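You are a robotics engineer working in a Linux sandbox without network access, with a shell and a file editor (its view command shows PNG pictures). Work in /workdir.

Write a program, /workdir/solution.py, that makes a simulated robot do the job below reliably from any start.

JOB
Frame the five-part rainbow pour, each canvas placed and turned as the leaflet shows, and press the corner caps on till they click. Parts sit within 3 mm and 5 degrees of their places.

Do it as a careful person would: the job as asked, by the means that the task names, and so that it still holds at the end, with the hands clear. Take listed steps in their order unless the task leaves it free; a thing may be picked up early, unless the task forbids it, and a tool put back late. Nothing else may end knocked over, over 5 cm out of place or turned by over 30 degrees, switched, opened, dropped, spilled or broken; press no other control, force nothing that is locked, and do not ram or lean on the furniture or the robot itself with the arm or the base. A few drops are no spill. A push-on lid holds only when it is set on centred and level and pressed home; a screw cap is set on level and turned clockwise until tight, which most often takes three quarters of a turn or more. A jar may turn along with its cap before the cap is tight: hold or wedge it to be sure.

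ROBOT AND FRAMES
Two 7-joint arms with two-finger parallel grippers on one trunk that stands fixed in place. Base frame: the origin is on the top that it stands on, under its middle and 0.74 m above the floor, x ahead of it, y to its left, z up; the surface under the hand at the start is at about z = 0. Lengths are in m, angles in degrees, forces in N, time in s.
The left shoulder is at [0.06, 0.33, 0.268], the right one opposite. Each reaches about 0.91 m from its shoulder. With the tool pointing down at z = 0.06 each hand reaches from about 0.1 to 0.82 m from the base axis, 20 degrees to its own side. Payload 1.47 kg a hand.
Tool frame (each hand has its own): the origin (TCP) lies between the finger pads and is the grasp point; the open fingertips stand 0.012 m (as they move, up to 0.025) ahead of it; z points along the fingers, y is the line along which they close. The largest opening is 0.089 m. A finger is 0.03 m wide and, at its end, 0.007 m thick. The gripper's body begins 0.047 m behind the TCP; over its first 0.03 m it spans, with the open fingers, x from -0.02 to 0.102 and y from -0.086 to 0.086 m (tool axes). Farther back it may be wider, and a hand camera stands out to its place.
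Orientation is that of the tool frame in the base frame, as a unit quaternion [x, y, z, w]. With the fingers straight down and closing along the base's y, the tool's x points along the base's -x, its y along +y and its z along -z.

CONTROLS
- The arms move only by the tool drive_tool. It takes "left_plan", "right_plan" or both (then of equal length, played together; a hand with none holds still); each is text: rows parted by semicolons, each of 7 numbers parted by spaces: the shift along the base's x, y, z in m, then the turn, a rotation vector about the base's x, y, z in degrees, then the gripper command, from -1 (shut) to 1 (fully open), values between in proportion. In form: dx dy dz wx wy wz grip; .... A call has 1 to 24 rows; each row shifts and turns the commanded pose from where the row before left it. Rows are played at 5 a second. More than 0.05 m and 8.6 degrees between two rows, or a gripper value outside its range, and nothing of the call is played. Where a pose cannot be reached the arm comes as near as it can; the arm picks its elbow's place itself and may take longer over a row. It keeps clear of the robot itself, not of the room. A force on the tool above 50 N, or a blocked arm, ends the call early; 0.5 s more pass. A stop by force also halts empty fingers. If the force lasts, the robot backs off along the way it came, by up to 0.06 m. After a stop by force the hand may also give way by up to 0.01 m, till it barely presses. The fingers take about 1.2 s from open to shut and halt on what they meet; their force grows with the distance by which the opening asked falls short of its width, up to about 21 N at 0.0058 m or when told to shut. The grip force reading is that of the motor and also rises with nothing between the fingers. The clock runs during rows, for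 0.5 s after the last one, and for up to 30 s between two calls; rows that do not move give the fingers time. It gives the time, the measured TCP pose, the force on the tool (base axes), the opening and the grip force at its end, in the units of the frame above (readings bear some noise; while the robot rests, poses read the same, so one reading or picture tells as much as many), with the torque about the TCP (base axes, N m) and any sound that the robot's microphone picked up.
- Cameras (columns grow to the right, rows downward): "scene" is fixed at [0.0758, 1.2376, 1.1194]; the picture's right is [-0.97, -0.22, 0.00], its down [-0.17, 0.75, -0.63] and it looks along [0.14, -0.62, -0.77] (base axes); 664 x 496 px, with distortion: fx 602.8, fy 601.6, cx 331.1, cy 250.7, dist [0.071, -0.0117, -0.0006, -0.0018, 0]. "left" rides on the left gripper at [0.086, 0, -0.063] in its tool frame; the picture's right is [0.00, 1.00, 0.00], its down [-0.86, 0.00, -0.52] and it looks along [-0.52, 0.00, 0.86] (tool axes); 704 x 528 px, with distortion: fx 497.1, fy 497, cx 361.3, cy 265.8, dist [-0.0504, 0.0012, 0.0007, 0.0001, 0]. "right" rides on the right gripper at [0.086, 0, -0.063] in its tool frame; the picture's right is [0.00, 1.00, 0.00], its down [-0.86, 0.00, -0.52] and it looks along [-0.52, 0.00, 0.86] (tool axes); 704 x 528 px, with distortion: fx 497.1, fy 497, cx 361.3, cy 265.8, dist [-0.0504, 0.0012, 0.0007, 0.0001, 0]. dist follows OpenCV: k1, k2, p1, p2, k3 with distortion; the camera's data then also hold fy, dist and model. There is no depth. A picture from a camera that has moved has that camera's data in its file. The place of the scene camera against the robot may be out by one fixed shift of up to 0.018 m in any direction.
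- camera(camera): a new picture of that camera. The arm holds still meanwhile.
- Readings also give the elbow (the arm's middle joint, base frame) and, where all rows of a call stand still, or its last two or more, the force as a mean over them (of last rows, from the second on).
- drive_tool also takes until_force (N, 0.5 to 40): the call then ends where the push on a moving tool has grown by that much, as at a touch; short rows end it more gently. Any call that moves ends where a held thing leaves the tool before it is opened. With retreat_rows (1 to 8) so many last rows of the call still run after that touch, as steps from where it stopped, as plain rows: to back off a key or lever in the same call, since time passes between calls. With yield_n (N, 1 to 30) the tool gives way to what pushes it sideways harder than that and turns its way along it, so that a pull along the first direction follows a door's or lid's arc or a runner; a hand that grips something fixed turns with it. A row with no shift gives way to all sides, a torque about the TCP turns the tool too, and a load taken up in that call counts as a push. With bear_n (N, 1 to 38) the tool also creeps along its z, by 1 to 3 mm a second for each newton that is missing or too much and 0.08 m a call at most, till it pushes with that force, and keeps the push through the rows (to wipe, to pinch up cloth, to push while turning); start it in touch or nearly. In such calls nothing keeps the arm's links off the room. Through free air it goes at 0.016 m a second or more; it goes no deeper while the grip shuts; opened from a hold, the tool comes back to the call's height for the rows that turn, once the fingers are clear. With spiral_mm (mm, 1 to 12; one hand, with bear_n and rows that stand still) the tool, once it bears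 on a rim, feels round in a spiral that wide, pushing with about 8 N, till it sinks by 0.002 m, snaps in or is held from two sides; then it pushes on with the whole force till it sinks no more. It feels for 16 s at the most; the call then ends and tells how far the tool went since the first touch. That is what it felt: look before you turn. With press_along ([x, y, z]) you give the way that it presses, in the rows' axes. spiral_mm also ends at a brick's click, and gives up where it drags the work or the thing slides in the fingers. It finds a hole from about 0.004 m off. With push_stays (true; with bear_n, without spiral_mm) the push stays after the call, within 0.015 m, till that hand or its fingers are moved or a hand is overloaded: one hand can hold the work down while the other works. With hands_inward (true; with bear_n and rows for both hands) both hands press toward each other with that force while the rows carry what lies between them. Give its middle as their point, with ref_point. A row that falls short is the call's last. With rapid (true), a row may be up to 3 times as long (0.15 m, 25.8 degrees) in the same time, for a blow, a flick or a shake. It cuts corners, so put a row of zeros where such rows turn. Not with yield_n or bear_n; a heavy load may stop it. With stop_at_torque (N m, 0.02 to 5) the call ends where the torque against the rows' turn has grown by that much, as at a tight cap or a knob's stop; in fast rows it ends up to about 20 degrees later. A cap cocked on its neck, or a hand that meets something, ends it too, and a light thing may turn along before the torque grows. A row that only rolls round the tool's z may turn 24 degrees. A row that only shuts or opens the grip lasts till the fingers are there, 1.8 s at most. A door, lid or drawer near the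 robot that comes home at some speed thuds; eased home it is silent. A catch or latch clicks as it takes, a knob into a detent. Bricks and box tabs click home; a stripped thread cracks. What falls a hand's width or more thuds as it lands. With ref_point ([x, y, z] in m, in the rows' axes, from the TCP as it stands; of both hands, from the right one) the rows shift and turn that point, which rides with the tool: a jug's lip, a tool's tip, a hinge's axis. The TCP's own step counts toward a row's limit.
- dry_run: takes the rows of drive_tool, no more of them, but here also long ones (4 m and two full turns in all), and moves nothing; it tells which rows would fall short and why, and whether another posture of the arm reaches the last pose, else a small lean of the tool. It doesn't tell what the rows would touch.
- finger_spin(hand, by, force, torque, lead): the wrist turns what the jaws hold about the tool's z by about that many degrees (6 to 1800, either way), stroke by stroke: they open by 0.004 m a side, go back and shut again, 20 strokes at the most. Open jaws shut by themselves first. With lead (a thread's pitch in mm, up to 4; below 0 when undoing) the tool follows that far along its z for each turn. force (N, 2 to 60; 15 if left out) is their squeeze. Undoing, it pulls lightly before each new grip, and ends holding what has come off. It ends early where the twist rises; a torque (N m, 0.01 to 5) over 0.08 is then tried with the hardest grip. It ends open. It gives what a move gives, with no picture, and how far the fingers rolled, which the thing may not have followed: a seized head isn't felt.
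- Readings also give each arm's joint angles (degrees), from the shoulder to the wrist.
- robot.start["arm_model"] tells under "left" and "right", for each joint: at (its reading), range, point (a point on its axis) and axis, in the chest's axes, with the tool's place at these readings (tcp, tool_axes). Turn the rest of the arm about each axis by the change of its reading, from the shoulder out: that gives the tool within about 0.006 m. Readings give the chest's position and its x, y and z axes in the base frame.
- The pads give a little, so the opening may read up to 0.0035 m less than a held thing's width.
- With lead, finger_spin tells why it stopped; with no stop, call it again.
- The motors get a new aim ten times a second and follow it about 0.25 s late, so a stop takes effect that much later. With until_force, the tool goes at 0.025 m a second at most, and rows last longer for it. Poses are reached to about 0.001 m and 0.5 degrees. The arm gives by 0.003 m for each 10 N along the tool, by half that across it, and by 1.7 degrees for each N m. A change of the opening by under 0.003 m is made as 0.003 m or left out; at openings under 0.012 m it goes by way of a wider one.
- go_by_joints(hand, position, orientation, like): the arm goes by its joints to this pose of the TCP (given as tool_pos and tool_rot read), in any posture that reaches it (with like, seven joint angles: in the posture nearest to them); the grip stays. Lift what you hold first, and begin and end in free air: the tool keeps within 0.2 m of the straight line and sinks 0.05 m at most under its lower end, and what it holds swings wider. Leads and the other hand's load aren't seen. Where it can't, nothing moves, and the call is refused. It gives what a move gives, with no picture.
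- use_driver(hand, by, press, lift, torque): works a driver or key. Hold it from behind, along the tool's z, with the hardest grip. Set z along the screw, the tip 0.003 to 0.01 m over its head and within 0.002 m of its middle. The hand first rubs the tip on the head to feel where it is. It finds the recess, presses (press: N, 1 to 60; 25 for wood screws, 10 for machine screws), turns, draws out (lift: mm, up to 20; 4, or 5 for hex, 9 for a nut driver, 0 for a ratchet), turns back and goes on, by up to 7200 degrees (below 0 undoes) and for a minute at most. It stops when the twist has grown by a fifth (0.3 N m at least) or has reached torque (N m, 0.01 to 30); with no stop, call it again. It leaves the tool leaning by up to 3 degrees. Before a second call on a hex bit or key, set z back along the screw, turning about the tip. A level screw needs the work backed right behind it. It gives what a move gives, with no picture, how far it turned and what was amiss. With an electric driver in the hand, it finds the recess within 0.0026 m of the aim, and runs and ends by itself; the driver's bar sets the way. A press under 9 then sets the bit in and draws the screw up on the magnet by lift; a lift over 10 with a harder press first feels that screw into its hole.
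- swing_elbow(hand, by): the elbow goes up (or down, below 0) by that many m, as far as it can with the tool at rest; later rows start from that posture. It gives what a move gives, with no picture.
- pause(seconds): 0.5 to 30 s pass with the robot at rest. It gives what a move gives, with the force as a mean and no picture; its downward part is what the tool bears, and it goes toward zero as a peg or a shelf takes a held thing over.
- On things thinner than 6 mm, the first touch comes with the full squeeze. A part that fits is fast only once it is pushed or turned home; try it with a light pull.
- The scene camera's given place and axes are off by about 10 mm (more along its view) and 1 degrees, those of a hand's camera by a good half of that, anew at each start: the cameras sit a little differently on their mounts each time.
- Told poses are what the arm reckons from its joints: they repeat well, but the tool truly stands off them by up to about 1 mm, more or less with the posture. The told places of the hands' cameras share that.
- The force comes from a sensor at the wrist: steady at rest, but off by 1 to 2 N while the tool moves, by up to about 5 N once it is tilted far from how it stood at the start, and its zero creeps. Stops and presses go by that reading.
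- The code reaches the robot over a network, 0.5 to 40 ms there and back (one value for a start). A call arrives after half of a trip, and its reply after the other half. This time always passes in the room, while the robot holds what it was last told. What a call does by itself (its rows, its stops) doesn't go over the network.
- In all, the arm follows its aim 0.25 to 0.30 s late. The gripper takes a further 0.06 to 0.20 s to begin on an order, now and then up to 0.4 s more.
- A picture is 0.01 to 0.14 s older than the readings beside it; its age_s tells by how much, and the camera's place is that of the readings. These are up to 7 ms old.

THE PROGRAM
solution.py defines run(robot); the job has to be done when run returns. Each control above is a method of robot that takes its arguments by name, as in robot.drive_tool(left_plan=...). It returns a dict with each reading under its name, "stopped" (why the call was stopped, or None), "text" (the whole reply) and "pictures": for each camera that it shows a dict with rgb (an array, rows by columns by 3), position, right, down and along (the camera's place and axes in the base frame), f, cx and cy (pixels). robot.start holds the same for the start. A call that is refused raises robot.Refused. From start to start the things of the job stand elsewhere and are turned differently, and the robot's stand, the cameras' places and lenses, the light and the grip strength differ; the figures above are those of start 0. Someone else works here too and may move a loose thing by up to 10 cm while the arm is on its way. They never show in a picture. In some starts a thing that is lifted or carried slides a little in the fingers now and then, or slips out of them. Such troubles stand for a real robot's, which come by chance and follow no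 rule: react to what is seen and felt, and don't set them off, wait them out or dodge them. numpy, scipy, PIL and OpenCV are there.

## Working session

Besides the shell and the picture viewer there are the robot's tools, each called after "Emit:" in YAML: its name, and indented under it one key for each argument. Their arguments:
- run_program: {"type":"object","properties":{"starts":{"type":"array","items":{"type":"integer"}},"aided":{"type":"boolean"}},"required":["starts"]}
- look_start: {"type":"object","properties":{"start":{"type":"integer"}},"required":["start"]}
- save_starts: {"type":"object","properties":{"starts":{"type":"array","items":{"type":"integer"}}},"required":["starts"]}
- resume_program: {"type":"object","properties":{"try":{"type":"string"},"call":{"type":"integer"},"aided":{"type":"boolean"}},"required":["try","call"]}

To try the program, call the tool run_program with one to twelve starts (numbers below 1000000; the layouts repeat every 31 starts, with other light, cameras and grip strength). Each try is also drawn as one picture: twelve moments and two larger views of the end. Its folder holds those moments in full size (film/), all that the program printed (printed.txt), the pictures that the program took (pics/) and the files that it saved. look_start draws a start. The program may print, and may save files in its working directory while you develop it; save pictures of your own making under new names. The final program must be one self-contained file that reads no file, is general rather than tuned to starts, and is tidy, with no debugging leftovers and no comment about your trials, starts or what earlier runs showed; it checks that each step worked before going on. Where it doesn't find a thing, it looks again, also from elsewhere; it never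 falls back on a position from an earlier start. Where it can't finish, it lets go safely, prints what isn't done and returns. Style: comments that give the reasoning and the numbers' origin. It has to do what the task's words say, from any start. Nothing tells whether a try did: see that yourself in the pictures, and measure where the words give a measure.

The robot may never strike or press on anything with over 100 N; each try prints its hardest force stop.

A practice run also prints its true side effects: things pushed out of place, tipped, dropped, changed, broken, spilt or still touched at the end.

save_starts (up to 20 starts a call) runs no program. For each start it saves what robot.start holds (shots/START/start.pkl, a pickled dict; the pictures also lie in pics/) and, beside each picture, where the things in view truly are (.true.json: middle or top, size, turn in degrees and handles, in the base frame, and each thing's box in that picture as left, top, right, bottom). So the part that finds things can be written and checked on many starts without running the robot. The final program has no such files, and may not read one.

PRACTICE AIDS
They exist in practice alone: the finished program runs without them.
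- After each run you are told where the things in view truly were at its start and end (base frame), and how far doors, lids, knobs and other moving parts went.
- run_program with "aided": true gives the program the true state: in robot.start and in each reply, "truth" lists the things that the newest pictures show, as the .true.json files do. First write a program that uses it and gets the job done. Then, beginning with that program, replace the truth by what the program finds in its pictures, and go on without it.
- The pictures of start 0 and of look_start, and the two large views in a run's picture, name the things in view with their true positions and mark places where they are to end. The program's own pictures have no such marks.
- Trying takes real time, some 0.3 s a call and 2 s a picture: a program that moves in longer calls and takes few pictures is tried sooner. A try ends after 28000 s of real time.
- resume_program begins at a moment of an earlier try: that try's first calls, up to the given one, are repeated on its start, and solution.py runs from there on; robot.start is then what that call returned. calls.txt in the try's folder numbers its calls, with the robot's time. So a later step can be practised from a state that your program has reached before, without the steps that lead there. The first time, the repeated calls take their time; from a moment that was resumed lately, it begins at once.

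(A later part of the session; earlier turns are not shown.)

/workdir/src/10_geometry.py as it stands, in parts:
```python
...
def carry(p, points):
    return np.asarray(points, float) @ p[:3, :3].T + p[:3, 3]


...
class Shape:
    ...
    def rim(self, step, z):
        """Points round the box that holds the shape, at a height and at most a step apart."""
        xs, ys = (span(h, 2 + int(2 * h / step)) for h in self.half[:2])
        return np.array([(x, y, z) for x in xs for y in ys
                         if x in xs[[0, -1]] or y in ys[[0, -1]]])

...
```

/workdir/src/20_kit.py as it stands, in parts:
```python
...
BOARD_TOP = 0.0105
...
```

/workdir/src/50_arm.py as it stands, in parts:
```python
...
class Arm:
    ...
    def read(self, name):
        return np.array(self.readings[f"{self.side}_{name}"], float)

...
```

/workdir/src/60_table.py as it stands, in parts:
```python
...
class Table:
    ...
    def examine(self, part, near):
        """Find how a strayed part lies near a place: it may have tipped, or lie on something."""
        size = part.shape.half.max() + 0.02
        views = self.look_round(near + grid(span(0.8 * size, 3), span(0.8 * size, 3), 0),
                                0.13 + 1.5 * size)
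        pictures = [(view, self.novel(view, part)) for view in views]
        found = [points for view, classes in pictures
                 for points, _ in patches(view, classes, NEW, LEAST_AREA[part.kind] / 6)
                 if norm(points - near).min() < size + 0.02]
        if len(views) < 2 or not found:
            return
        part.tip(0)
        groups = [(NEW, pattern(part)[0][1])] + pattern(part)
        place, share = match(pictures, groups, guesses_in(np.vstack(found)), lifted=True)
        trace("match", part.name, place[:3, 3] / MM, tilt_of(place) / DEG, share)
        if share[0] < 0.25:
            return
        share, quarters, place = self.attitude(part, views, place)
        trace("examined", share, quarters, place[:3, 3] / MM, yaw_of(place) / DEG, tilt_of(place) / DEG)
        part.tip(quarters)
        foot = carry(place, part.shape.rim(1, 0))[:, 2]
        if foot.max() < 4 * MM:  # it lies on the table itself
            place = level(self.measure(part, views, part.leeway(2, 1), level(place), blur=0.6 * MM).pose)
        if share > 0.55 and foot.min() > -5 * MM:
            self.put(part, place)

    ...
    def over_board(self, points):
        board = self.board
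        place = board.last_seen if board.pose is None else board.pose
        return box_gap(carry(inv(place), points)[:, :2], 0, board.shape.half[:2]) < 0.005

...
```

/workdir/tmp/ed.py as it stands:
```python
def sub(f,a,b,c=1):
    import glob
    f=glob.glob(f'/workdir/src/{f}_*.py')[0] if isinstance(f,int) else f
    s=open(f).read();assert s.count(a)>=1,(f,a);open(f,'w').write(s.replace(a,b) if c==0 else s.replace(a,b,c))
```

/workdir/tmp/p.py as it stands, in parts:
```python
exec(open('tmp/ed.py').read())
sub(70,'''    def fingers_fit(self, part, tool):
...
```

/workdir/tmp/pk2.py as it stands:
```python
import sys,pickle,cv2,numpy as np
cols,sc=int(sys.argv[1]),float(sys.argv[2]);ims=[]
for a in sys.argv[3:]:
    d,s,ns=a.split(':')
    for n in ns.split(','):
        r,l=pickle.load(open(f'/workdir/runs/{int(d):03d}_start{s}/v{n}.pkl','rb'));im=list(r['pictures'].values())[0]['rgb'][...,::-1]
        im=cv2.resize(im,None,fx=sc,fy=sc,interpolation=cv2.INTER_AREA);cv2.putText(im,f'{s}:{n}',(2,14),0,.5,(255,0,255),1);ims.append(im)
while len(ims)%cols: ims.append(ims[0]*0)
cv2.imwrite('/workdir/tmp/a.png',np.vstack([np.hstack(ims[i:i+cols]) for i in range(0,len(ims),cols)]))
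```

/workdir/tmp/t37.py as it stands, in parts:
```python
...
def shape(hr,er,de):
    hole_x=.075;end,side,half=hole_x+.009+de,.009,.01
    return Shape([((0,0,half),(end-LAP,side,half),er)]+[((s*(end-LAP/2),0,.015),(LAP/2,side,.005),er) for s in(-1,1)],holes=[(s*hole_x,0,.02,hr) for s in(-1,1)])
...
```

```bash
cd /workdir && cat src/20_kit.py tmp/dev_head.py tmp/e_job.py tmp/off.py tmp/ex.py tmp/sum.sh tmp/lg.sh
```

```text
# ---------------------------------------------------------------- the kit
# Sizes are measured on the parts themselves, by camera and by touch. The board's frame has x to
# the right and y up, as the leaflet draws it from above.

COLOURS = ("red", "yellow", "green", "blue", "purple")  # the leaflet's order from left to right
BOARD_TOP = 0.0105
BLOCK_TOP = 0.0188
PITCH = 0.068  # from block to block
PIN_X, PIN_Y, PIN_TOP, PIN_RADIUS = 0.186, 0.075, 0.039, 0.003
RAIL_WIDTH, RAIL_HEIGHT, LAP, HOLE_RADIUS = 0.018, 0.020, 0.0185, 0.0037
CORNERS = list(itertools.product((-1, 1), repeat=2))
PIN_PROFILE = [(PIN_RADIUS, BOARD_TOP), (PIN_RADIUS, PIN_TOP - MM), (PIN_RADIUS - MM, PIN_TOP)]
LEAFLET = np.array([0.21, 0.0965, 0.265])  # half width, half depth and height of its stand
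LEAFLET_LEAN = 30 * DEG
LEAFLET_CORNERS = np.array([(s * LEAFLET[0], y, z) for s in (-1, 1) for y, z in (
    (-LEAFLET[1], 0), (LEAFLET[1], 0), (LEAFLET[2] * np.tan(LEAFLET_LEAN) - LEAFLET[1], LEAFLET[2]))])


def canvas_shape(width=0.05):
    """The white end of the pour lies at +y, the black one at -y. In a grip it is narrower."""
    return Shape([((0, 0, 0.008), (width / 2 - 0.2 * MM, 0.0498, 0.008), 0.6 * MM)], creases=True)


def rail_shape(hole_x, lap_middle):
    """A bar whose two ends are half as thick, each with a hole for a pin."""
    end, side, half = hole_x + RAIL_WIDTH / 2, RAIL_WIDTH / 2, RAIL_HEIGHT / 2
    laps = [((s * (end - LAP / 2), 0, lap_middle), (LAP / 2, side, half / 2), 0.3 * MM)
            for s in (-1, 1)]
    return Shape([((0, 0, half), (end - LAP, side, half), 0.3 * MM)] + laps,
                 holes=[((s * hole_x, 0, lap_middle), half / 2, HOLE_RADIUS) for s in (-1, 1)])


SHAPES = {
    "board": Shape([((0, 0, BOARD_TOP / 2), (0.195, 0.084, BOARD_TOP / 2), 0)]
                   + [((k * PITCH, 0, (BLOCK_TOP + BOARD_TOP) / 2),
                       (0.014, 0.039, (BLOCK_TOP - BOARD_TOP) / 2), 1.5 * MM) for k in range(-2, 3)],
                   [turned(PIN_PROFILE, i * PIN_X, j * PIN_Y) for i, j in CORNERS]),
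    "canvas": canvas_shape(),
    "long rail": rail_shape(PIN_X, 0.25 * RAIL_HEIGHT),
    "short rail": rail_shape(PIN_Y, 0.75 * RAIL_HEIGHT),
    "cap": Shape(rounds=[turned([(0.008, 0)] + [(0.008 * f, 0.0154 - 0.0034 * f * f)
                                                for f in (1, 0.8, 0.6, 0.3)])]),
    "tape": Shape(rounds=[turned([(0.056, 0), (0.056, 0.025)])]),  # not of the kit: left alone
}
# How a part may come to lie: quarter turns about its x, and headings that its colours don't tell.
# A cap also rests aslant, on the shoulder of its dome.
ROLLS = [(quarters, 0) for quarters in range(4)]
ATTITUDES = {"canvas": [(0, 0)], "long rail": ROLLS, "short rail": ROLLS,
             "cap": [(0, 0), (2, 0), *itertools.product((1, 1.5), range(0, 360, 30))]}
BORE = Shape(rounds=[turned([(0.0032, 0.0153), (0.0032, 0.0154)])])  # of a cap on its head
PIN_END = Shape(rounds=[turned([(r, max(z - BOARD_TOP - RAIL_HEIGHT, 0)) for r, z in PIN_PROFILE])])


class Part:
    """One thing on the table. Its pose is None while it is not known where it is.

    After a fall it may lie on another face. Its shape and pose are then those of how it lies.
    """

    def __init__(self, kind, colour=None):
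        self.kind, self.colour = kind, colour
        self.name = f"{colour} {kind}" if colour else kind
        self.pose = self.last_seen = None
        self.quarters, self.shape = 0, SHAPES[kind]

    def tip(self, quarters):
        self.quarters, self.shape = quarters, SHAPES[self.kind].tipped(quarters)

    @property
    def strayed(self):
        return self.pose is None and self.last_seen is not None and self.kind != "board"

    @property
    def round(self):
        return self.kind in ("cap", "tape") and self.quarters % 2 == 0

    def leeway(self, mm, up=0.0, tilts=False):
        """The spread of a pose whose ends may be so many mm off on the level, and so many up."""
        roll, pitch = np.minimum(up * MM / self.shape.half[1::-1] / DEG, 5) * tilts
        yaw = min(mm * MM / self.shape.half.max() / DEG, 12)
        return spread(mm, mm, up, roll, pitch, 0 if self.round else yaw)


class Seat:
    """A place on the board, in the board's frame, and the part that sits there."""

    def __init__(self, name, x, y, z, yaw=0.0):
        self.name, self.pose, self.part = name, flat(x, y, yaw, z), None
        self.pressed = self.checked = False

    @property
    def filled(self):
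        return self.part is not None and (self.pressed or self.name != "cap")

    @property
    def done(self):
        return self.filled and self.checked


def leaflet_steps():
    """The seats of the leaflet's steps 2 to 5; within a step their order is free."""
    return [[Seat(f"{c} canvas", (k - 2) * PITCH, 0, BOARD_TOP) for k, c in enumerate(COLOURS)],
            [Seat("long rail", 0, s * PIN_Y, BOARD_TOP) for s in (-1, 1)],
            [Seat("short rail", s * PIN_X, 0, BOARD_TOP, 90 * DEG) for s in (-1, 1)],
            [Seat("cap", i * PIN_X, j * PIN_Y, BOARD_TOP + RAIL_HEIGHT) for i, j in CORNERS]]

# ======== DEV
import pickle, time
np.set_printoptions(precision=2, suppress=True, linewidth=200)
TRUTH={};NV=[0];JOB=[]
def allparts(t): return [t.board,t.tape]+t.parts
def dump(j):
    P=allparts(j.table);ix=lambda p:None if p is None else P.index(p)
    return dict(parts=[(p.pose,p.last_seen,p.quarters) for p in P],seated={ix(p):o for p,o in j.table.seated.items()},top=j.table.top,room=dict(j.room.__dict__),surveyed=j.surveyed,
      arms=[dict(mount=a.mount,calibrated=a.calibrated,aim=a.aim,opening=a.opening,hold=a.hold,part=ix(a.part),refused=list(a.refused)) for a in j.arms],seats=[(ix(s.part),s.pressed,s.checked) for st in j.steps for s in st])
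def restore(j,d):
    P=allparts(j.table);ob=lambda i:None if i is None else P[i]
    for p,(a,b,*q) in zip(P,d['parts']):
        p.pose,p.last_seen=a,b
        if q and q[0]: p.tip(q[0])
    j.table.seated={P[i]:o for i,o in d['seated'].items()};j.table.top=d['top'];j.room.__dict__.update(d['room']);j.room.set_leaflet(j.room.leaflet);j.room.widen([p.pose[:3,3] for p in j.table.parts if p.pose is not None] or [UP]);'open' in d['room'] and j.room.widen(d['top']);j.surveyed=d['surveyed']
    for a,x in zip(j.arms,d['arms']): a.__dict__.update(x);a.part=ob(x['part'])
    for s,(i,pr,*c) in zip([s for st in j.steps for s in st],d['seats']): s.part,s.pressed,s.checked=ob(i),pr,bool(c and c[0])
def tname(t): return t['name'].replace(' mini','').replace('frame ','').replace('corner ','').replace('backboard','board').replace('masking ','')
class Spy:
    def __init__(s,r): s.r=r;s.start=r.start;s.Refused=r.Refused;s.last=r.start;s.n=0
    def __getattr__(s,k):
        def f(**a):
            try: r=getattr(s.r,k)(**a)
            except s.Refused as e: print('   REFUSED',k,np.round(a.get('position',0),3),np.round(a.get('like',0)),'from',s.last[a.get('hand','left')+'_joint angles'],str(e)[:200]);raise
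            s.n+=1
            if k=='camera':
                pickle.dump((r,dict(s.last,state=dump(JOB[0]) if JOB else None,call=s.n)),open(f'v{NV[0]}.pkl','wb'));NV[0]+=1
                for t in r.get('truth') or []: TRUTH[tname(t),tuple(t['centre'])]=t
            else:
                s.last=r;h=a.get('hand') or ('left' if 'left_plan' in a else 'right')
                open('moves.txt','a').write(' '.join(map(str,(s.n,r['clock'],k[:5],h[0],r[h+'_tool_pos'],'w',r[h+'_grip_width'],'g',r[h+'_grip_force'],'F',r[h+'_force'],r.get('heard') or '',(r['stopped'] or '')[:70])))+'\n')
            return r
        return f
def setup(robot):
    robot=Spy(robot);room=Room();rd=dict(robot.start);arms=[Arm(robot,s,room,rd) for s in('left','right')];arms[0].other,arms[1].other=arms[::-1]
    room.widen([a.pose[:3,3] for a in arms]);return robot,room,arms,Table(arms,room)
def report(table):
    o=[]
    for p in [table.board]+table.parts:
        c=[t for (n,_),t in TRUTH.items() if n==p.name]
        if p.pose is None: o.append(p.name+' MISSING')
        elif c:
            e=min(norm(p.pose[:2,3]-t['centre'][:2]) for t in c);o.append('%.1f'%(e/MM) if e<.003 else '%s OFF %.0f'%(p.name,e/MM))
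    print('errors',' '.join(o))
def trace(*a): print('   v%d'%(NV[0]-1),*[('%.2f'%x if isinstance(x,float) else x) for x in a])
def begin(robot):
    robot,room,arms,table=setup(robot)
    for a in arms: a.drive(raised(a.aim,max(0.34-a.aim[2,3],0)))
    table.search([table.board])
    for a in arms:
        table.calibrate(a);d=inv(MOUNT)@a.mount;print(d[:3,3]/MM,between(np.eye(4),d)[1]/DEG,table.board.pose[:2,3]/MM,yaw_of(table.board.pose)/DEG)
    table.search(table.parts,reuse=True);print('views',NV[0],'clock',robot.last['clock']);report(table)
    if abs(wrap(yaw_of(table.board.pose)-yaw_of(room.leaflet)))>np.pi/2: table.put(table.board,table.board.pose@flat(0,0,np.pi))
    return robot,room,arms,table
def extra(l): return [x for x in l['text'].split('\n') if not x.startswith(('left_','right_','chest','clock')) and 'allow' not in x]
_run=run;_init=Job.__init__;_adv=Job.advance;STATES={}
def init(j,robot):
    import glob
    _init(j,robot);JOB[:]=[j]
    if robot.start['clock']>1:  # resumed: newest state that was saved at this clock and pose
        for f in sorted(glob.glob('/workdir/runs/*/states.pkl'))[::-1]:
            c=[d for (t,l,r),d in pickle.load(open(f,'rb')).items() if abs(t-robot.start['clock'])<15 and norm(np.array(l+r)-(robot.start['left_tool_pos']+robot.start['right_tool_pos']))<.002]
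            if c: restore(j,c[-1]);print('resumed from',f);break
        else: raise SystemExit('no state')
def adv(j):
    l=j.arms[0].readings;STATES[l['clock'],tuple(l['left_tool_pos']),tuple(l['right_tool_pos'])]=dump(j);pickle.dump(STATES,open('states.pkl','wb'))
    trace('advance call',j.arms[0].robot.n,'t',l['clock'])
    try: return _adv(j)
    except (Setback,j.arms[0].robot.Refused): raise
    except Exception:
        import traceback,sys;traceback.print_exc(file=sys.stdout);raise
Job.__init__=init;Job.advance=adv
def run(robot):
    import io,sys,traceback
    out=sys.stdout;sys.stdout=open('log.txt','w',buffering=1);t=time.process_time()
    if 'left_tool_pos' not in robot.start: robot.start=robot.pause(seconds=.5)
    try: _run(Spy(robot))
    except Exception: traceback.print_exc(file=sys.stdout)
    sys.stdout=out;L=[l for l in open('log.txt').read().split('\n') if l and not l.startswith(('   v','   REF','A view'))];print('\n'.join(l[:110] for l in L[-6:]),'cpu %.0f'%(time.process_time()-t))
exec(open('/workdir/tmp/load.py').read())
from lay import layout
class FA:
    def __init__(s,side): s.side=side;s.mount=MOUNT.copy();s.chain=Chain(side);s.calibrated=False
def mkview(pic,l,arm):
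    h=arm.side;arm.pose=pose(l[h+'_tool_pos'],Rotation.from_quat(l[h+'_tool_rot']).as_matrix());arm.width=l[h+'_grip_width'];B=[]
    for s in('left','right'):
        c=Chain(s);b=list(zip(c.balls(np.array(l[s+'_joint angles'])*DEG*c.signs,l[s+'_grip_width']),RADII));B+=b[:-9] if s==h else b
    return View(pic,arm,B)
def loadview(f,arms):
    r,l=pickle.load(open(f,'rb'));h=list(r['pictures'])[0];return mkview(r['pictures'][h],l,arms[h])
PAL=np.zeros((256,3),'u1')
for i in range(256):
    cs=[c for b,c in((PLAIN,(200,200,200)),(DARK,(70,70,70)),(WOOD,(40,100,170)),(RED,(0,0,255)),(YELLOW,(0,255,255)),(GREEN,(0,200,0)),(BLUE,(255,0,0)),(PURPLE,(200,0,160))) if i&b]
    if cs: PAL[i]=np.mean(cs,0)
def draw(im,v,shape,T,col=(0,255,0)):
    u=outline_in(v,[(shape,np.eye(4))],inv(v.camera)@T,[])[1]
    for p in u: cv2.circle(im,tuple(np.rint(p).astype(int)),1,col,-1)
def sheet(ims,cols,sc,f='/workdir/tmp/a.png'):
    ims=[cv2.resize(i,None,fx=sc,fy=sc,interpolation=cv2.INTER_AREA) for i in ims]
    while len(ims)%cols: ims.append(ims[0]*0)
    cv2.imwrite(f,np.vstack([np.hstack(ims[i:i+cols]) for i in range(0,len(ims),cols)]))
def tname(t): return t['name'].replace(' mini','').replace('frame ','').replace('corner ','').replace('backboard','board').replace('masking ','')
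exec(open('/workdir/tmp/dev_head.py').read())
class NoRobot:
    class Refused(Exception): pass
def at(d,s,n):
    """job and view as they stood at picture n of run d"""
    r,l=pickle.load(open(f'/workdir/runs/{d:03d}_start{s}/v{n}.pkl','rb'));R=NoRobot();R.start=l;R.camera=lambda camera:r
    j=Job(R);restore(j,l['state']);a=[a for a in j.arms if a.side in r['pictures']][0];j.truth=r.get('truth');return j,a,a.look()
def zoom(v,things,c,half=80,sc=4):
    u=np.clip(np.rint(v.pixels(np.array([c]))[0]).astype(int),half,np.array(v.size)-half)-half
    im=cv2.resize(v.rgb[u[1]:u[1]+2*half,u[0]:u[0]+2*half,::-1],None,fx=sc,fy=sc,interpolation=cv2.INTER_CUBIC)
    for p in outline_in(v,things,inv(v.camera),[])[1]: cv2.circle(im,tuple(np.rint((p-u+.5)*sc-.5).astype(int)),1,(0,255,0),-1)
    return im
# ex.py run start lastview name : examine offline with the three views up to lastview
import sys;sys.path.insert(0,'/workdir/tmp');exec(open('/workdir/tmp/off.py').read())
def ex(d,s,n,name):
    vs=[at(d,s,k)[2] for k in (n-2,n-1,n)];j,a,v=at(d,s,n);T=j.table;T.look_round=lambda *a:vs
    part=[p for p in T.parts if p.name==name and p.pose is None][0]
    tr=[t for t in j.truth if tname(t)==name];aim=v.ground(np.array([[352.,200]]),0)[0];t=min(tr,key=lambda t:norm(aim-t['centre']));print('TRUE',t['centre'],t['yaw'],t['tilt'])
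    T.examine(part,np.array(t['centre']));return j,part,vs
if __name__=='__main__':
  for n in sys.argv[3].split(','):
    j,part,vs=ex(int(sys.argv[1]),int(sys.argv[2]),int(n),sys.argv[4])
    if part.pose is not None: t=time.time();m=j.hands.best_move(part,[part.pose]);print('grasp',m[0],m[2] and m[2].cost,'%.1fs'%(time.time()-t))
#!/bin/sh
# sum.sh RUN : setbacks and specials of each start
for d in /workdir/runs/$(printf %03d $1)_start*; do echo "# ${d##*_}: pecks $(grep -c 'peck [1-9]' $d/log.txt) refused $(grep -c REFUSED $d/log.txt)"; grep -E "Setb|== (slide|turn|relay|drag)|examined|Error|While|A view" $d/log.txt | sed 's/  */ /g;s/\[ /[/g;s/ \]/]/g;s/Setback: /! /;s/stopped (.* hand): //' | cut -c1-${2:-70} | uniq -c | sed 's/^ *1 //;s/^ *//' | head -${3:-10}; done
#!/bin/sh
# lg.sh RUN START [regex] [width]
cat /workdir/runs/$(printf %03d $1)_start$2/log.txt | sed 's/  */ /g;s/\[ /[/g;s/ \]/]/g' | grep -E "${3:-.}" | cut -c1-${4:-150}
```

```bash
cd /workdir && sed -n '/^def pattern/,$p' src/40_sight.py
```

```text
def pattern(part):
    """What a part looks like: groups of (classes, points). The first is its own colour."""
    other = ANY & ~WOOD
    if part.kind == "canvas":
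        paint, across = PAINTS[part.colour], span(0.021, 7)
        return [(paint, grid(across, span(0.014, 5) - 0.006, 0.016)),
                (DARK | paint, grid(across, (-0.048, -0.044), 0.016)),
                (PLAIN, grid(across, (0.041, 0.046), 0.016)),
                (ANY & ~paint, grid((-0.035, 0.035), span(0.02, 5), 0.008)),
                (ANY & ~DARK & ~paint | HIDDEN, grid(across, (-0.056, -0.061), 0.008))]
    if part.kind == "board":
        blocks = np.arange(-2, 3) * PITCH
        return [(DARK, np.vstack([grid(span(0.17, 12), (-0.078, -0.056, 0.056, 0.078), BOARD_TOP),
                                  grid((-0.19, -0.168, 0.168, 0.19), span(0.05, 5), BOARD_TOP)])),
                (ANY & ~DARK, grid(span(0.18, 12), (-0.095, 0.095), 0.005)),
                *((ANY & ~DARK | HIDDEN, grid(x, span(0.07, 7), 0.005)) for x in (-0.206, 0.206)),
                *((DARK | HIDDEN, grid(x, span(0.05, 5), BOARD_TOP)) for x in (-0.172, 0.172)),
                (DARK, grid(blocks[1:] - PITCH / 2, span(0.03, 5), BOARD_TOP)),
                (ANY & ~DARK, grid(np.add.outer(blocks, (-0.009, 0.009)).ravel(), span(0.025, 3),
                                   BLOCK_TOP))]
    if part.kind in ("cap", "tape"):
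        ring = rot(2, np.arange(16) * 22.5 * DEG)[:, :, 0]
        bit, inner, outer = (YELLOW, 0.005, 0.018) if part.kind == "cap" else (BLUE, 0.051, 0.072)
        return [(bit, inner * ring + 1.6 * part.shape.centre),
                (ANY & ~bit, outer * ring + part.shape.centre)]
    end = part.shape.half[0]
    return [(WOOD, grid(span(end - 0.02, 24), (-0.006, 0.006), 0.012)),
            (other, grid(span(end - 0.02, 12), (-0.02, 0.02), 0.01))] + [
        group for s in (-1, 1) for group in (
            (WOOD, grid(s * (end - np.array([0.005, 0.012, 0.02])), (-0.006, 0.006), 0.01)),
            (other, grid(s * (end + np.array([0.008, 0.014])), span(0.005, 3), 0.01)))]


def is_reversed(view, place):
    """Whether a canvas is seen to be brighter at what should be its black end than at the other."""
    white, black = (carry(place, grid(span(0.018, 5), y, 0.016)) for y in (0.044, -0.044))
    light = [np.median(view.lookup(view.rgb.min(2), view.pixels(end))) for end in (white, black)]
    return view.sees(np.vstack([white, black])).all() and light[1] > light[0]


def leaflet_pattern():
    """The two rows of five colours in the leaflet's large drawings (mm on its face)."""
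    groups = []
    for k, colour in enumerate(COLOURS):
        for x, z in ((78 + 24 * k, 52), (-68 + 21.5 * k, 64.5 - 3.1 * k)):
            x, z, _ = MM * grid(x + span(5, 3), z + span(3, 3), 0).T
            groups.append((PAINTS[colour], np.stack([x, z * np.tan(LEAFLET_LEAN) - LEAFLET[1], z], 1)))
    return groups


def patches(view, classes, bits, least, z=0.012):
    """Connected patches of a colour, each as points on the level z and its area (m2)."""
    mask = cv2.morphologyEx((classes & bits > 0).astype(np.uint8), cv2.MORPH_OPEN, np.ones((3, 3)))
    count, names, stats, _ = cv2.connectedComponentsWithStats(mask)
    found = []
    for k in range(1, count):
        if stats[k, cv2.CC_STAT_AREA] >= 20:
            points = view.ground(np.argwhere(names == k)[:, ::-1], z)
            depth = carry(inv(view.camera), points)[:, 2]
            area = np.sum(depth ** 3) / view.lens[0, 0] ** 2 / (view.camera[2, 3] - z)
            if area > least and depth.min() < 1.0:
                found.append((points, area))
    return found


def match(pictures, groups, guesses, lifted=False):
    """The pose near the guesses at which a pattern fits best, and each group's share.

    pictures are (view, classes), guesses (x, y, z, roll, pitch, yaw). The best dozen are jolted
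    at random, less and less; only a lifted thing may leave the table.
    """
    points = np.concatenate([p for _, p in groups])
    wanted = np.concatenate([np.full(len(p), bits) for bits, p in groups])
    member = np.concatenate([np.tile(row / len(p), (len(p), 1))
                             for row, (_, p) in zip(np.eye(len(groups)), groups)])
    size, draw = np.abs(points[:, :2]).max(0), np.random.default_rng(0)
    scale = (max(1, 12 * size[0]), 1, lifted, *(lifted * (size[::-1] > 0.03) / size[::-1] / 2),
             1 / size.max())
    for step in [*np.repeat((0.016, 0.008, 0.005, 0.003, 0.002), 1 + 3 * lifted), 0.0]:
        turns = rot(2, guesses[:, 5]) @ rot(1, guesses[:, 4]) @ rot(0, guesses[:, 3])
        placed = points @ np.swapaxes(turns, 1, 2) + guesses[:, None, :3]
        shares = np.mean([view.lookup(classes, view.pixels(placed)) & wanted > 0
                          for view, classes in pictures], 0) @ member
        order = np.argsort(0.3 * norm(guesses[:, 3:5]) - shares.sum(1) - shares[:, 0])[:12]
        place, share = pose(guesses[order[0], :3], turns[order[0]]), shares[order[0]]
        jolts = draw.normal(size=(12, 24, 6)) * draw.random((12, 24, 1)) * step * scale
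        jolts[..., :3] = jolts[..., :3] @ rot(2, -guesses[order, 5])
        guesses = np.vstack([guesses[order], (guesses[order, None] + jolts).reshape(-1, 6)])
    return place, share


def guesses_in(points):
    """First guesses for a part in a patch: along the lines between random pairs of its points."""
    a, b = points[np.random.default_rng(0).integers(len(points), size=(2, min(len(points), 1200)))]
    return np.column_stack([(a + b)[:, :2] / 2, 0 * a, np.arctan2(*(a - b).T[1::-1])])


def spot_leaflet(view):
    """The leaflet's pose, or None. First guesses: a red and a blue patch 3 canvases apart."""
    groups, guesses = leaflet_pattern(), []
    reds, blues = ([p.mean(0) for p, area in patches(view, view.classes, bit, 4e-5, 0.052)
                    if area < 1.2e-3] for bit in (RED, BLUE))
    for red, blue in itertools.product(reds, blues):
        if abs(norm(blue - red) - 0.072) < 0.012:
            yaw = np.arctan2(*(blue - red)[1::-1])
            guesses.append((*(red - rot(2, yaw) @ groups[0][1].mean(0))[:2], 0, 0, 0, yaw))
    if guesses:
        place, share = match([(view, view.classes)], groups, np.repeat(guesses, 12, 0))
        if np.sum(share > 0.6) >= 8:
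            return place
    return None


# Least area (m2) of a part's own colour: about half of what it shows from straight above.
LEAST_AREA = {"board": 0.004, "canvas": 0.0009, "long rail": 0.003, "short rail": 0.0014,
              "cap": 0.0001, "tape": 0.002}


def spot(view, classes, part, groups):
    """Poses at which the picture shows a part, and the middles of its colour's other patches."""
    found, unexplained = [], []
    for points, area in patches(view, classes, groups[0][0], LEAST_AREA[part.kind] / 3):
        if part.kind == "cap" and area > 8 * LEAST_AREA["cap"]:
            continue
        if area > LEAST_AREA[part.kind]:
            place, share = match([(view, classes)], groups, guesses_in(points))
            if share.min() > 0.45 and share.mean() > 0.8:
                found.append(place)
                continue
        unexplained.append(np.median(points, 0))
    return found, unexplained
```

```bash
cd /workdir && sh tmp/lg.sh 39 25 'Setb|==|exam|match|advance' 130 | tail -52 | head -20; echo; sh tmp/lg.sh 39 17 'Setb|==|exam|match|advance' 130 | head -20
```

```text
 v78 advance call 284 t 422.10
 v78 == short rail left 4.43 2.55
 v85 advance call 326 t 477.40
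 v85 == short rail left 5.61 1.20
 v89 advance call 351 t 509.80
 v92 advance call 358 t 520.70
 v92 == slide right [30. 20. 0.] 0.00
 v94 advance call 372 t 543.70
 v94 == cap left 0.02 0.00
 v98 advance call 399 t 585.70
 v99 advance call 408 t 598.80
 v99 == cap right 0.03 0.00
Setback: right arm: stopped (right hand): the held thing left the tool; the commanded pose is now the measured one
 v100 advance call 418 t 616.00
 v104 match cap [337.99 105.13 0.] 0.00 [1. 1. 1.]
 v104 examined 0.90 1 [340.74 104.32 0.27] -167.85 1.28
 v104 advance call 430 t 632.40
Setback: no arm gets at the cap
 v104 advance call 430 t 632.40
Setback: no arm gets at the cap

 v-1 advance call 0 t 0.00
 v21 == green canvas right 0.02 0.00
 v25 advance call 72 t 96.60
 v25 == blue canvas right 0.04 0.00
Setback: right arm: stopped (right hand): the held thing left the tool; the commanded pose is now the measured one
 v26 advance call 80 t 108.30
 v30 match blue canvas [303.28 -83.78 13.56] 0.00 [1. 1. 1. 1. 1. 1.]
 v30 examined 0.93 0 [308.48 -88.08 16.63] 53.75 11.60
 v30 advance call 89 t 118.10
 v30 == blue canvas right 0.03 0.00
 v34 advance call 105 t 139.20
 v34 == purple canvas right 0.06 0.00
 v38 advance call 124 t 161.50
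 v38 == red canvas right 0.27 0.00
 v42 advance call 141 t 181.30
 v42 == yellow canvas right 4.23 0.50
Setback: right arm: stopped (right hand): the held thing left the tool; the commanded pose is now the measured one
 v43 advance call 153 t 198.60
Setback: a yellow canvas is not to be found
 v83 advance call 262 t 376.70
```

```bash
cd /workdir && python3 tmp/pk2.py 3 0.6 39:25:101,102,103 && grep -nE '^(14[4-9]|15[0-4]) ' runs/039_start17/moves.txt | cut -c1-170; grep -nE '^(409|41[0-9]) ' runs/039_start25/moves.txt | cut -c1-170; sed -n '/def travel/,/def rest/p' src/50_arm.py
```

```text
101:144 187.3 go_by r [-0.1291, -0.631, 0.1666] w 0.0576 g 0.2 F [-2.1, -0.5, -0.1]  
102:145 188.6 go_by r [-0.2747, -0.4093, 0.173] w 0.0571 g 0.2 F [-1.9, 0.0, 0.8]  
103:146 190.2 go_by r [0.0044, -0.1821, 0.0918] w 0.0571 g 0.1 F [-0.5, 0.2, -0.3]  
104:148 191.3 drive r [0.0038, -0.1817, 0.0523] w 0.0576 g 0.0 F [-0.2, -0.1, -0.2]  
105:149 193.1 drive r [0.0037, -0.1813, 0.027] w 0.0571 g 0.1 F [-0.2, -0.2, -0.3]  
106:150 194.8 drive r [0.0032, -0.1813, 0.0279] w 0.04 g 11.9 F [-0.3, 0.2, 3.8]  
107:151 196.1 drive r [0.0039, -0.1815, 0.0921] w 0.04 g 11.7 F [-0.1, -0.2, -0.9]  
108:152 197.9 go_by r [-0.1098, -0.1549, 0.1221] w 0.0404 g 0.0 F [-0.2, 0.0, 0.0]  
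109:153 198.6 go_by r [-0.1095, -0.1547, 0.1224] w 0.0364 g 0.1 F [-0.2, 0.2, 0.3]  stopped (right hand): the held thing left the tool; the commanded pose
110:154 201.3 go_by r [-0.2309, -0.4266, 0.136] w 0.0364 g 0.0 F [-1.7, 0.0, 0.3]  
309:409 602.7 drive r [0.0817, -0.5763, 0.17] w 0.0264 g 0.1 F [0.6, 0.2, -0.2]  
310:410 605.0 go_by r [0.2153, -0.3582, 0.1041] w 0.0264 g 0.0 F [0.7, 0.1, -0.4]  
311:411 606.5 go_by r [0.3981, -0.2345, 0.093] w 0.0264 g 0.0 F [1.0, 0.3, -0.1]  
312:413 607.7 drive r [0.3975, -0.2354, 0.053] w 0.0264 g 0.0 F [0.4, 0.4, -0.3]  
313:414 609.2 drive r [0.3972, -0.2356, 0.0282] w 0.0264 g 0.0 F [0.4, 0.1, 0.2]  
314:415 610.6 drive r [0.3972, -0.2356, 0.0282] w 0.016 g 27.6 F [0.7, 0.1, 0.1]  
315:416 612.3 drive r [0.3976, -0.2354, 0.0936] w 0.016 g 27.6 F [0.7, 0.0, -0.7]  
316:417 614.3 go_by r [0.405, -0.1048, 0.1112] w 0.016 g 28.1 F [0.3, 0.1, -0.5]  
317:418 616.0 go_by r [0.3584, 0.0339, 0.1233] w 0.0 g 21.2 F [0.6, 0.1, -0.2]  stopped (right hand): the held thing left the tool; the commanded pose
318:419 620.4 go_by r [0.2413, -0.4655, 0.1436] w 0.0 g 21.4 F [0.4, 0.4, -0.4]  
    def travel(self, posture, tool=None, shunned=None):
        """Go to a posture on a free path. The other arm makes way first if it is in that path."""
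        other = self.other
        for rest in (None,) if other.part else (ASIDE, AWAY):
            planner = self.planner(other_rests=rest)
            if rest == ASIDE and any(planner.passes_other([q, q]) for q in (self.posture, posture)):
                continue
            path = planner.path(self.posture, posture)
            if path:
                break
        resting = rest is None or np.abs(other.posture - other.rest(rest)).max() < 8 * DEG
        if path and not resting and self.planner().passes_other(path):
            other.follow(other.planner().path(other.posture, other.rest(rest)) or [])
            path = self.planner().path(self.posture, posture)
        try:
            if path is None:
                raise Setback(f"the {self.side} arm has no free path")
            self.follow(self.planner().skirt(path, shunned) if shunned else path, tool)
        except Setback as setback:
            if "left the tool" not in str(setback):
                self.refused.append(posture)
            raise

    def follow(self, path, tool=None):
        for a, b in zip(path, path[1:]):
            self.leg(a, b, tool if b is path[-1] else None)

    def leg(self, a, b, tool=None):
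        """Run the joints straight from a to b.

        The move is halved till the tool bulges by under 45 mm, which go_by_joints takes as it is;
        with a load, also till it is short and so stays slow. Where that call finds it too tight,
        rows do it bit by bit; they have a guard of their own.
        """
        goal = self.chain.tool(b) if tool is None else tool
        ends = self.chain.links(np.array([a, (a + b) / 2, b]))[-1][0]
        bulge = norm((ends[1] - (ends[0] + ends[2]) / 2) * (0.3, 0.3, 1))
        if bulge < 0.045 and not (self.part and norm(ends[2] - ends[0]) > 0.15):
            try:
                return self.reach(goal, functools.partial(
                    self.call, "go_by_joints", hand=self.side, position=goal[:3, 3].tolist(),
                    orientation=Rotation.from_matrix(goal[:3, :3]).as_quat().tolist(),
                    like=(b * self.chain.signs / DEG).tolist()))
            except self.robot.Refused:
                if np.abs(self.posture - a).max() > 25 * DEG:
                    raise Setback(f"the {self.side} arm has strayed from its path") from None
                if np.abs(b - a).max() < 12 * DEG:
                    return self.drive(goal)
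        self.leg(a, (a + b) / 2)
        return self.leg((a + b) / 2, b, tool)

    def play(self, goals=(), step=1, still=0, **options):
        """Rows of about `step` (a call takes 24) that lead from pose to pose, then still ones."""
        rows = []
        for start, goal in zip([self.aim, *goals], goals):
            shift, turn = between(start, goal)
            count = int(np.clip(np.ceil(max(norm(shift) / step, norm(turn) / (8 * DEG))), 1, 11))
            rows += [np.append(shift, turn / DEG) / count] * count
        grip = np.clip(2 * self.opening / OPEN - 1, -1, 1)
        plan = "; ".join(" ".join(f"{v:.6f}" for v in (*row, grip))
                         for row in rows + [np.zeros(6)] * still)
        return self.call("drive_tool", **{f"{self.side}_plan": plan}, **options)

    def drive(self, *goals, step=0.02, **options):
        return self.reach(goals[-1], lambda: self.play(goals, step, **options))

    def withdraw(self):
        """Straight up past the neighbouring parts, and on to where the hand came down from."""
        self.drive(raised(self.aim, 0.025), over(self.aim))

    def weigh(self, *goals, step=0.004):
        """Move, stand still, and return the steady force and torque."""
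        self.drive(*goals, step=step, still=2)
        return np.append(self.read("force"), self.read("wrist_torque"))

    def line_up(self, goal):
        """Weigh at a pose that is met as closely as the arm can: its aim goes in steps of 1 mm."""
        for _ in range(3):
            load = self.weigh(goal)
            miss = self.pose[:3, 3] - goal[:3, 3]
            if np.abs(miss).max() < 0.6 * MM:
                break
            self.aim = pose(miss - np.clip(miss, -0.3 * MM, 0.3 * MM)) @ goal
        return load

    def feel(self, goal, force):
        """Move straight toward a pose, and tell whether a touch ended the move first."""
        return self.drive(goal, step=0.005, until_force=force)

    def grip(self, opening):
        if abs(opening - self.opening) > 0.1 * MM:
            self.opening = opening
            for _ in range(4):  # a first light touch that comes and goes ends the call early
                if not self.play(still=1):
                    break

    def look(self):
        return View(self.robot.camera(camera=self.side)["pictures"][self.side], self)

    def viewpoint(self, points, distance, headings, tilts=(31, 15, 0, 48, -14)):
        """Cost, posture and pose of the best place to see the points from, or None.

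        A heading is the way from the TCP to its camera. The tool is tilted about the line along
        which it closes; at 31 degrees the camera looks straight down.
        """
        planner, middle, offers = self.planner(OPEN, other_rests=ASIDE), np.mean(points, 0), []
        for heading, tilt, far in itertools.product(headings, tilts, (1, 0.8, 1.25)):
            camera = pose(turn=rot(2, heading + np.pi) @ rot(1, tilt * DEG) @ FINGERS_DOWN) @ MOUNT
            # The aim lies a little above the picture's middle, away from the fingers.
            camera[:3, 3] = middle - far * distance * camera[:3, :3] @ (0, -0.12, 1)
            x, y, z = carry(inv(camera), points).T
            framed = (np.abs(x) < np.where(y > 0.1 * z, 0.26, 0.64) * z) & (np.abs(y) < 0.48 * z)
            rays = np.linspace(points, camera[:3, 3], 24)[1:]
            blocked = (self.room.gaps(rays, unknown=False).min(0) < 0.004) | (
                norm(rays[..., None, :] - planner.other) < RADII + 0.015).any((0, 2)) | (
                norm(rays - self.chain.shoulder) < 0.08).any(0)
            missed = np.mean(~framed | blocked)
            if missed < 0.7:
                offers.append((10 * missed + 2 * (missed > 0) + (abs(tilt - 28) / 35) ** 2
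                               + 2 * abs(far - 1), camera @ inv(MOUNT)))
        best = None
        for cost, tool in sorted(offers, key=first):
            if best and cost > best[0]:
                break
            posture = planner.posture(tool, CARRY_HEIGHT + 0.01, ROOMY + 0.01)
            if posture is not None and strain(posture) < 2:  # no picture is worth a flipped wrist
                cost += 0.6 * strain(posture) + 0.15 * np.abs(posture - self.posture).max()
                if best is None or cost < best[0]:
                    best = cost, posture, tool
        return best
```

View /workdir/tmp/a.png

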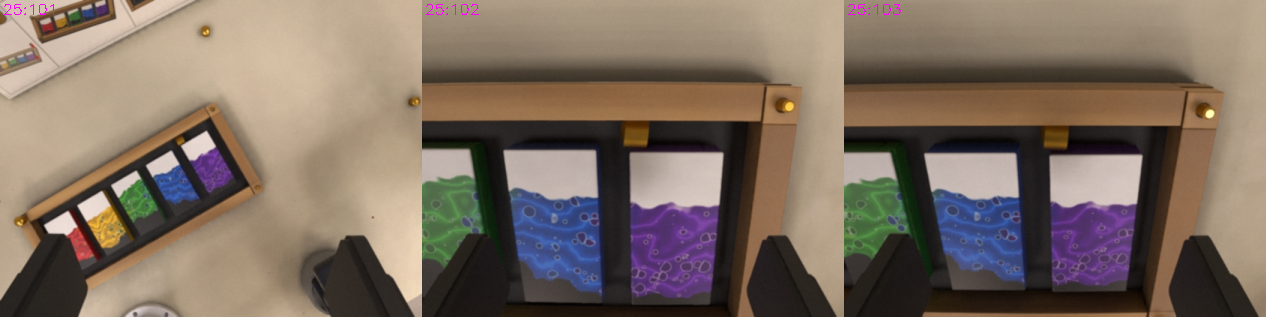

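```bash
cd /workdir && cat tmp/ed.py && python3 - <<'E'
exec(open('tmp/ed.py').read())
sub(60,"""        if share[0] < 0.25:
            return
""","""        if share[0] < 0.25:
            return
        if self.over_board(carry(place, part.shape.rim(1, 0))).all():
            place[2, 3] = max(place[2, 3], BOARD_TOP)
""")
E
time python3 tmp/ex.py 39 25 104 cap; cat src/10_geometry.py | sed -n '/^class Shape/,$p'
```

```text
def sub(f,a,b,c=1):
    import glob
    f=glob.glob(f'/workdir/src/{f}_*.py')[0] if isinstance(f,int) else f
    s=open(f).read();assert s.count(a)>=1,(f,a);open(f,'w').write(s.replace(a,b) if c==0 else s.replace(a,b,c))
TRUE [0.34, 0.109, 0.019] -2.0 88
   v-1 match cap [337.99 105.13   0.  ] 0.00 [1. 1. 1.]
   v-1 examined 0.75 1 [340.1  107.54  11.38] 178.78 6.89
grasp inf None 3.6s
class Shape:
    """A part as boxes, turned pieces and upright round holes, with its foot at z = 0.

    boxes: (centre, half size, radius of the edges); holes: (centre, half depth, radius). With
    creases, the upper faces have colours of their own, so their edges show against the sides too.
    """

    def __init__(self, boxes=(), rounds=(), holes=(), creases=False):
        self.boxes = [(np.array(c, float), np.array(h, float), r) for c, h, r in boxes]
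        self.turned, self.holes, self.creases = list(rounds), holes, creases
        self.pieces = [box_corners(c, h) for c, h, _ in self.boxes] + self.turned
        corners = np.concatenate(self.pieces)
        self.centre = (corners.max(0) + corners.min(0)) / 2
        self.half = (corners.max(0) - corners.min(0)) / 2

    def tipped(self, quarters):
        """The shape as it lies after so many quarter turns about its x."""
        turn = rot(0, quarters * np.pi / 2).round(9)
        depth = ((self.centre - np.concatenate(self.pieces)) @ turn[2]).max()
        move = pose(depth * UP - turn @ self.centre, turn)
        return Shape([(carry(move, c), np.abs(turn) @ h, r) for c, h, r in self.boxes],
                     [carry(move, corners) for corners in self.turned],
                     [(carry(move, c), h, r) for c, h, r in self.holes if quarters % 2 == 0],
                     self.creases)

    def skin(self):
        """Points about 4 mm apart on the boxes' upper faces, and some on the turned pieces."""
        faces = [centre + grid(*(span(h, 2 + int(h / 0.002)) for h in half[:2]), half[2])
                 for centre, half, _ in self.boxes]
        return np.vstack(faces + [corners[::9] for corners in self.turned])

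    def rim(self, step, z):
        """Points round the box that holds the shape, at a height and at most a step apart."""
        xs, ys = (span(h, 2 + int(2 * h / step)) for h in self.half[:2])
        return np.array([(x, y, z) for x in xs for y in ys
                         if x in xs[[0, -1]] or y in ys[[0, -1]]])

    def hides(self, eye, points, grow=-0.3 * MM):
        """Whether the shape stands between the eye and each point.

        A turned piece counts as a box: when grown, one round it, and else one within it.
        """
        way = points - eye
        way[np.abs(way) < 1e-9] = 1e-9
        hidden, fill = np.zeros(len(points), bool), 0.5 if grow > 0 else 0.3
        rounds = [((c.max(0) + c.min(0)) / 2, fill * np.ptp(c, axis=0), 0) for c in self.turned]
        for centre, half, radius in self.boxes + rounds:
            a, b = ((centre + s * (half + grow - radius / 2) - eye) / way for s in (-1, 1))
            enter, leave = np.minimum(a, b).max(1), np.maximum(a, b).min(1)
            hidden |= (enter < leave) & (enter < 1) & (leave > 0)
        return hidden

    def outline(self, eye, step):
        """Points of the outline seen from the eye, and the outward direction at each."""
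        found = [self._box_outline(k, eye, step) for k in range(len(self.boxes))]
        found += [self._turned_outline(v, eye, step / 2) for v in self.turned]
        for centre, half, radius in self.holes:
            if eye[2] > centre[2] + half:
                a = np.linspace(0, 2 * np.pi, max(12, int(12 * radius / step)), endpoint=False)
                out = np.stack([np.cos(a), np.sin(a), 0 * a], 1)
                points = centre + half * UP + radius * out
                found.append((points, unit(np.cross(np.cross(UP, out), points - eye))))
        points, outward = (np.concatenate(column) for column in zip(*found))
        shown = ~self.hides(eye, points)
        return points[shown], outward[shown]

    def _box_outline(self, index, eye, step):
        centre, half, radius = self.boxes[index]
        found = [(np.zeros((0, 3)),) * 2]
        for k, s, t in itertools.product(range(3), (-1, 1), (-1, 1)):
            along, n1, n2 = np.eye(3)[k], s * np.eye(3)[k - 1], t * np.eye(3)[k - 2]
            middle = centre + (n1 + n2) * half
            faces_seen = sum(n @ (eye - middle) > 0 for n in (n1, n2))
            if faces_seen != 1 and not (faces_seen and self.creases and k < 2):
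                continue  # an outline edge parts a face that is seen from one that is not
            count = max(2, int(2 * half[k] / step))
            at = ((np.arange(count) + 0.5) / count * 2 - 1) * (half[k] - radius)
            points = middle + at[:, None] * along
            for other, (c, h, _) in enumerate(self.boxes):
                if other != index:  # a seam with another box is no outline
                    points = points[box_gap(points, c, h) > 0.1 * MM]
            out = unit(np.cross(along, points - eye))
            out *= np.copysign(1, out @ (n1 + n2))[:, None]
            found.append((points + radius * (out - n1 - n2), out))
        return tuple(np.concatenate(column) for column in zip(*found))

    @staticmethod
    def _turned_outline(corners, eye, step):
        look = unit(corners.mean(0) - eye)
        side = unit(np.cross(look, np.eye(3)[np.argmin(np.abs(look))]))
        seen = (corners - eye) @ np.array([side, np.cross(look, side), look]).T
        picture = 1000 * seen[:, :2] / seen[:, 2:]
        hull = cv2.convexHull(picture.astype(np.float32), returnPoints=False)[:, 0]
        hull = np.append(hull, hull[0])
        run = np.append(0, np.cumsum(norm(np.diff(picture[hull], axis=0))))
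        count = max(16, int(run[-1] / 1000 * seen[:, 2].mean() / step))
        at = (np.arange(count) + 0.5) / count * run[-1]
        points = np.stack([np.interp(at, run, corners[hull, k]) for k in range(3)], 1)
        along = np.diff(corners[hull], axis=0)[np.searchsorted(run, at) - 1]
        out = unit(np.cross(along, points - eye))
        return points, out * np.sign(np.sum(out * (points - corners.mean(0)), 1))[:, None]
real	0m10.594s
user	0m9.080s
sys	0m0.756s
```

```bash
cd /workdir; grep -E '^(36[2-9]|37[0-2]) ' runs/039_start25/moves.txt | cut -c1-150; sed -n '1,/def travel/p' src/50_arm.py
```

```text
362 530.6 go_by r [0.1739, -0.4642, 0.1116] w 0.0572 g 0.1 F [0.5, 0.7, -0.4]  
363 532.4 go_by r [0.4265, -0.2578, 0.155] w 0.0572 g 0.1 F [0.3, 0.7, -0.3]  
364 534.3 go_by r [0.2542, 0.1998, 0.1078] w 0.0572 g 0.1 F [0.1, 0.5, -0.2]  
366 535.7 drive r [0.2552, 0.2012, 0.0679] w 0.0572 g 0.1 F [0.2, 0.3, 0.0]  
367 537.2 drive r [0.255, 0.2012, 0.043] w 0.0572 g 0.2 F [0.5, 0.4, -0.2]  
368 538.6 drive r [0.2554, 0.2006, 0.0438] w 0.0471 g 28.1 F [0.4, -2.8, 3.3]  
369 540.8 drive r [0.2823, 0.2204, 0.0436] w 0.0471 g 27.8 F [-3.8, -2.8, 2.0]  
370 542.1 drive r [0.2823, 0.2204, 0.0436] w 0.0572 g 0.0 F [0.4, 0.2, 0.0]  
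371 543.7 drive r [0.2855, 0.2204, 0.1082] w 0.0572 g 0.0 F [0.7, 0.5, -0.2]  


# ---------------------------------------------------------------- moving an arm

# Postures of rest: folded up on the arm's outer side; and turned on round to the back, which
# takes its shoulder out of the way as well.
ASIDE, AWAY = (85, -44, 0, 163, 0, 61, 0), (154, -22, 0, 158, 0, 50, 90)
HANDY = 0.4  # the distance from its shoulder at which a hand works most freely


class Setback(Exception):
    """A step did not go as planned. The job looks at how things stand and tries anew."""


class Arm:
    """One arm with its gripper and camera."""

    def __init__(self, robot, side, room, readings):
        self.robot, self.side, self.room, self.readings = robot, side, room, readings
        self.chain = Chain(side)
        self.other = None
        self.mount, self.calibrated = MOUNT, False
        self.aim, self.opening = self.pose, self.width  # as last commanded
        self.part, self.hold = None, None  # what it holds, and its pose in the tool's frame
        self.clicks = 0  # heard during this arm's moves
        self.refused = []  # postures that the robot would not take

    def read(self, name):
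        return np.array(self.readings[f"{self.side}_{name}"], float)

    @property
    def pose(self):
        return pose(self.read("tool_pos"), Rotation.from_quat(self.read("tool_rot")).as_matrix())

    @property
    def posture(self):
        return self.read("joint angles") * DEG * self.chain.signs

    @property
    def width(self):
        return float(np.clip(self.read("grip_width"), 0, OPEN))

    @property
    def holds(self):
        """Whether the fingers press on something; open in the air, they read 0.2 N at most."""
        return self.width > 0.005 and self.read("grip_force") > 0.5

    def distance(self, points):
        """Of points from the shoulder, on the level."""
        return norm((points - self.chain.shoulder)[..., :2])

    def balls(self):
        return self.chain.balls(self.posture, self.width)

    def planner(self, opening=None, shape=None, hold=None, other_rests=None):
        """A planner for things as they are, or as they will be with another opening and load,
        or with the other arm in a posture of rest."""
        if shape is None and self.part:
            shape, hold = self.part.shape, self.hold
        load = () if shape is None else carry(hold, shape.rim(0.025, 0))
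        other = (self.other.balls() if other_rests is None
                 else self.other.chain.balls(self.other.rest(other_rests), OPEN))
        return Planner(self.chain, self.room, other, self.width if opening is None else opening,
                       load, self.refused)

    def rest(self, where):
        return DEG * np.array([where[0] * self.chain.outward, *where[1:]])

    def call(self, control, **arguments):
        reply = getattr(self.robot, control)(**arguments)
        self.readings.update(reply)
        self.clicks += any(word in str(reply.get("heard")) for word in ("snap", "click"))
        if reply["stopped"]:
            self.aim = self.pose
        return reply["stopped"] or ""

    def reach(self, goal, move):
        """Make a move and check where it ended. Tells whether a touch that was asked for ended it."""
        for _ in range(6):
            stop = move()
            if "left the tool" not in stop or not self.holds:  # a light hold can read as lost
                break
        if "as much as was asked" in stop:
            return True
        shift, turn = between(self.pose, goal)
        give = 1.2 * MM * norm(self.read("force"))  # stretched out, the arm yields 1 mm a newton
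        if not stop and (norm(shift) > 4 * MM + give or norm(turn) > 4 * DEG):
            self.aim, stop = self.pose, "it fell short of its aim"
            self.refused.append(self.posture)
        if stop:
            raise Setback(f"{self.side} arm: {stop}")
        self.aim = goal
        return False

    def travel(self, posture, tool=None, shunned=None):
```

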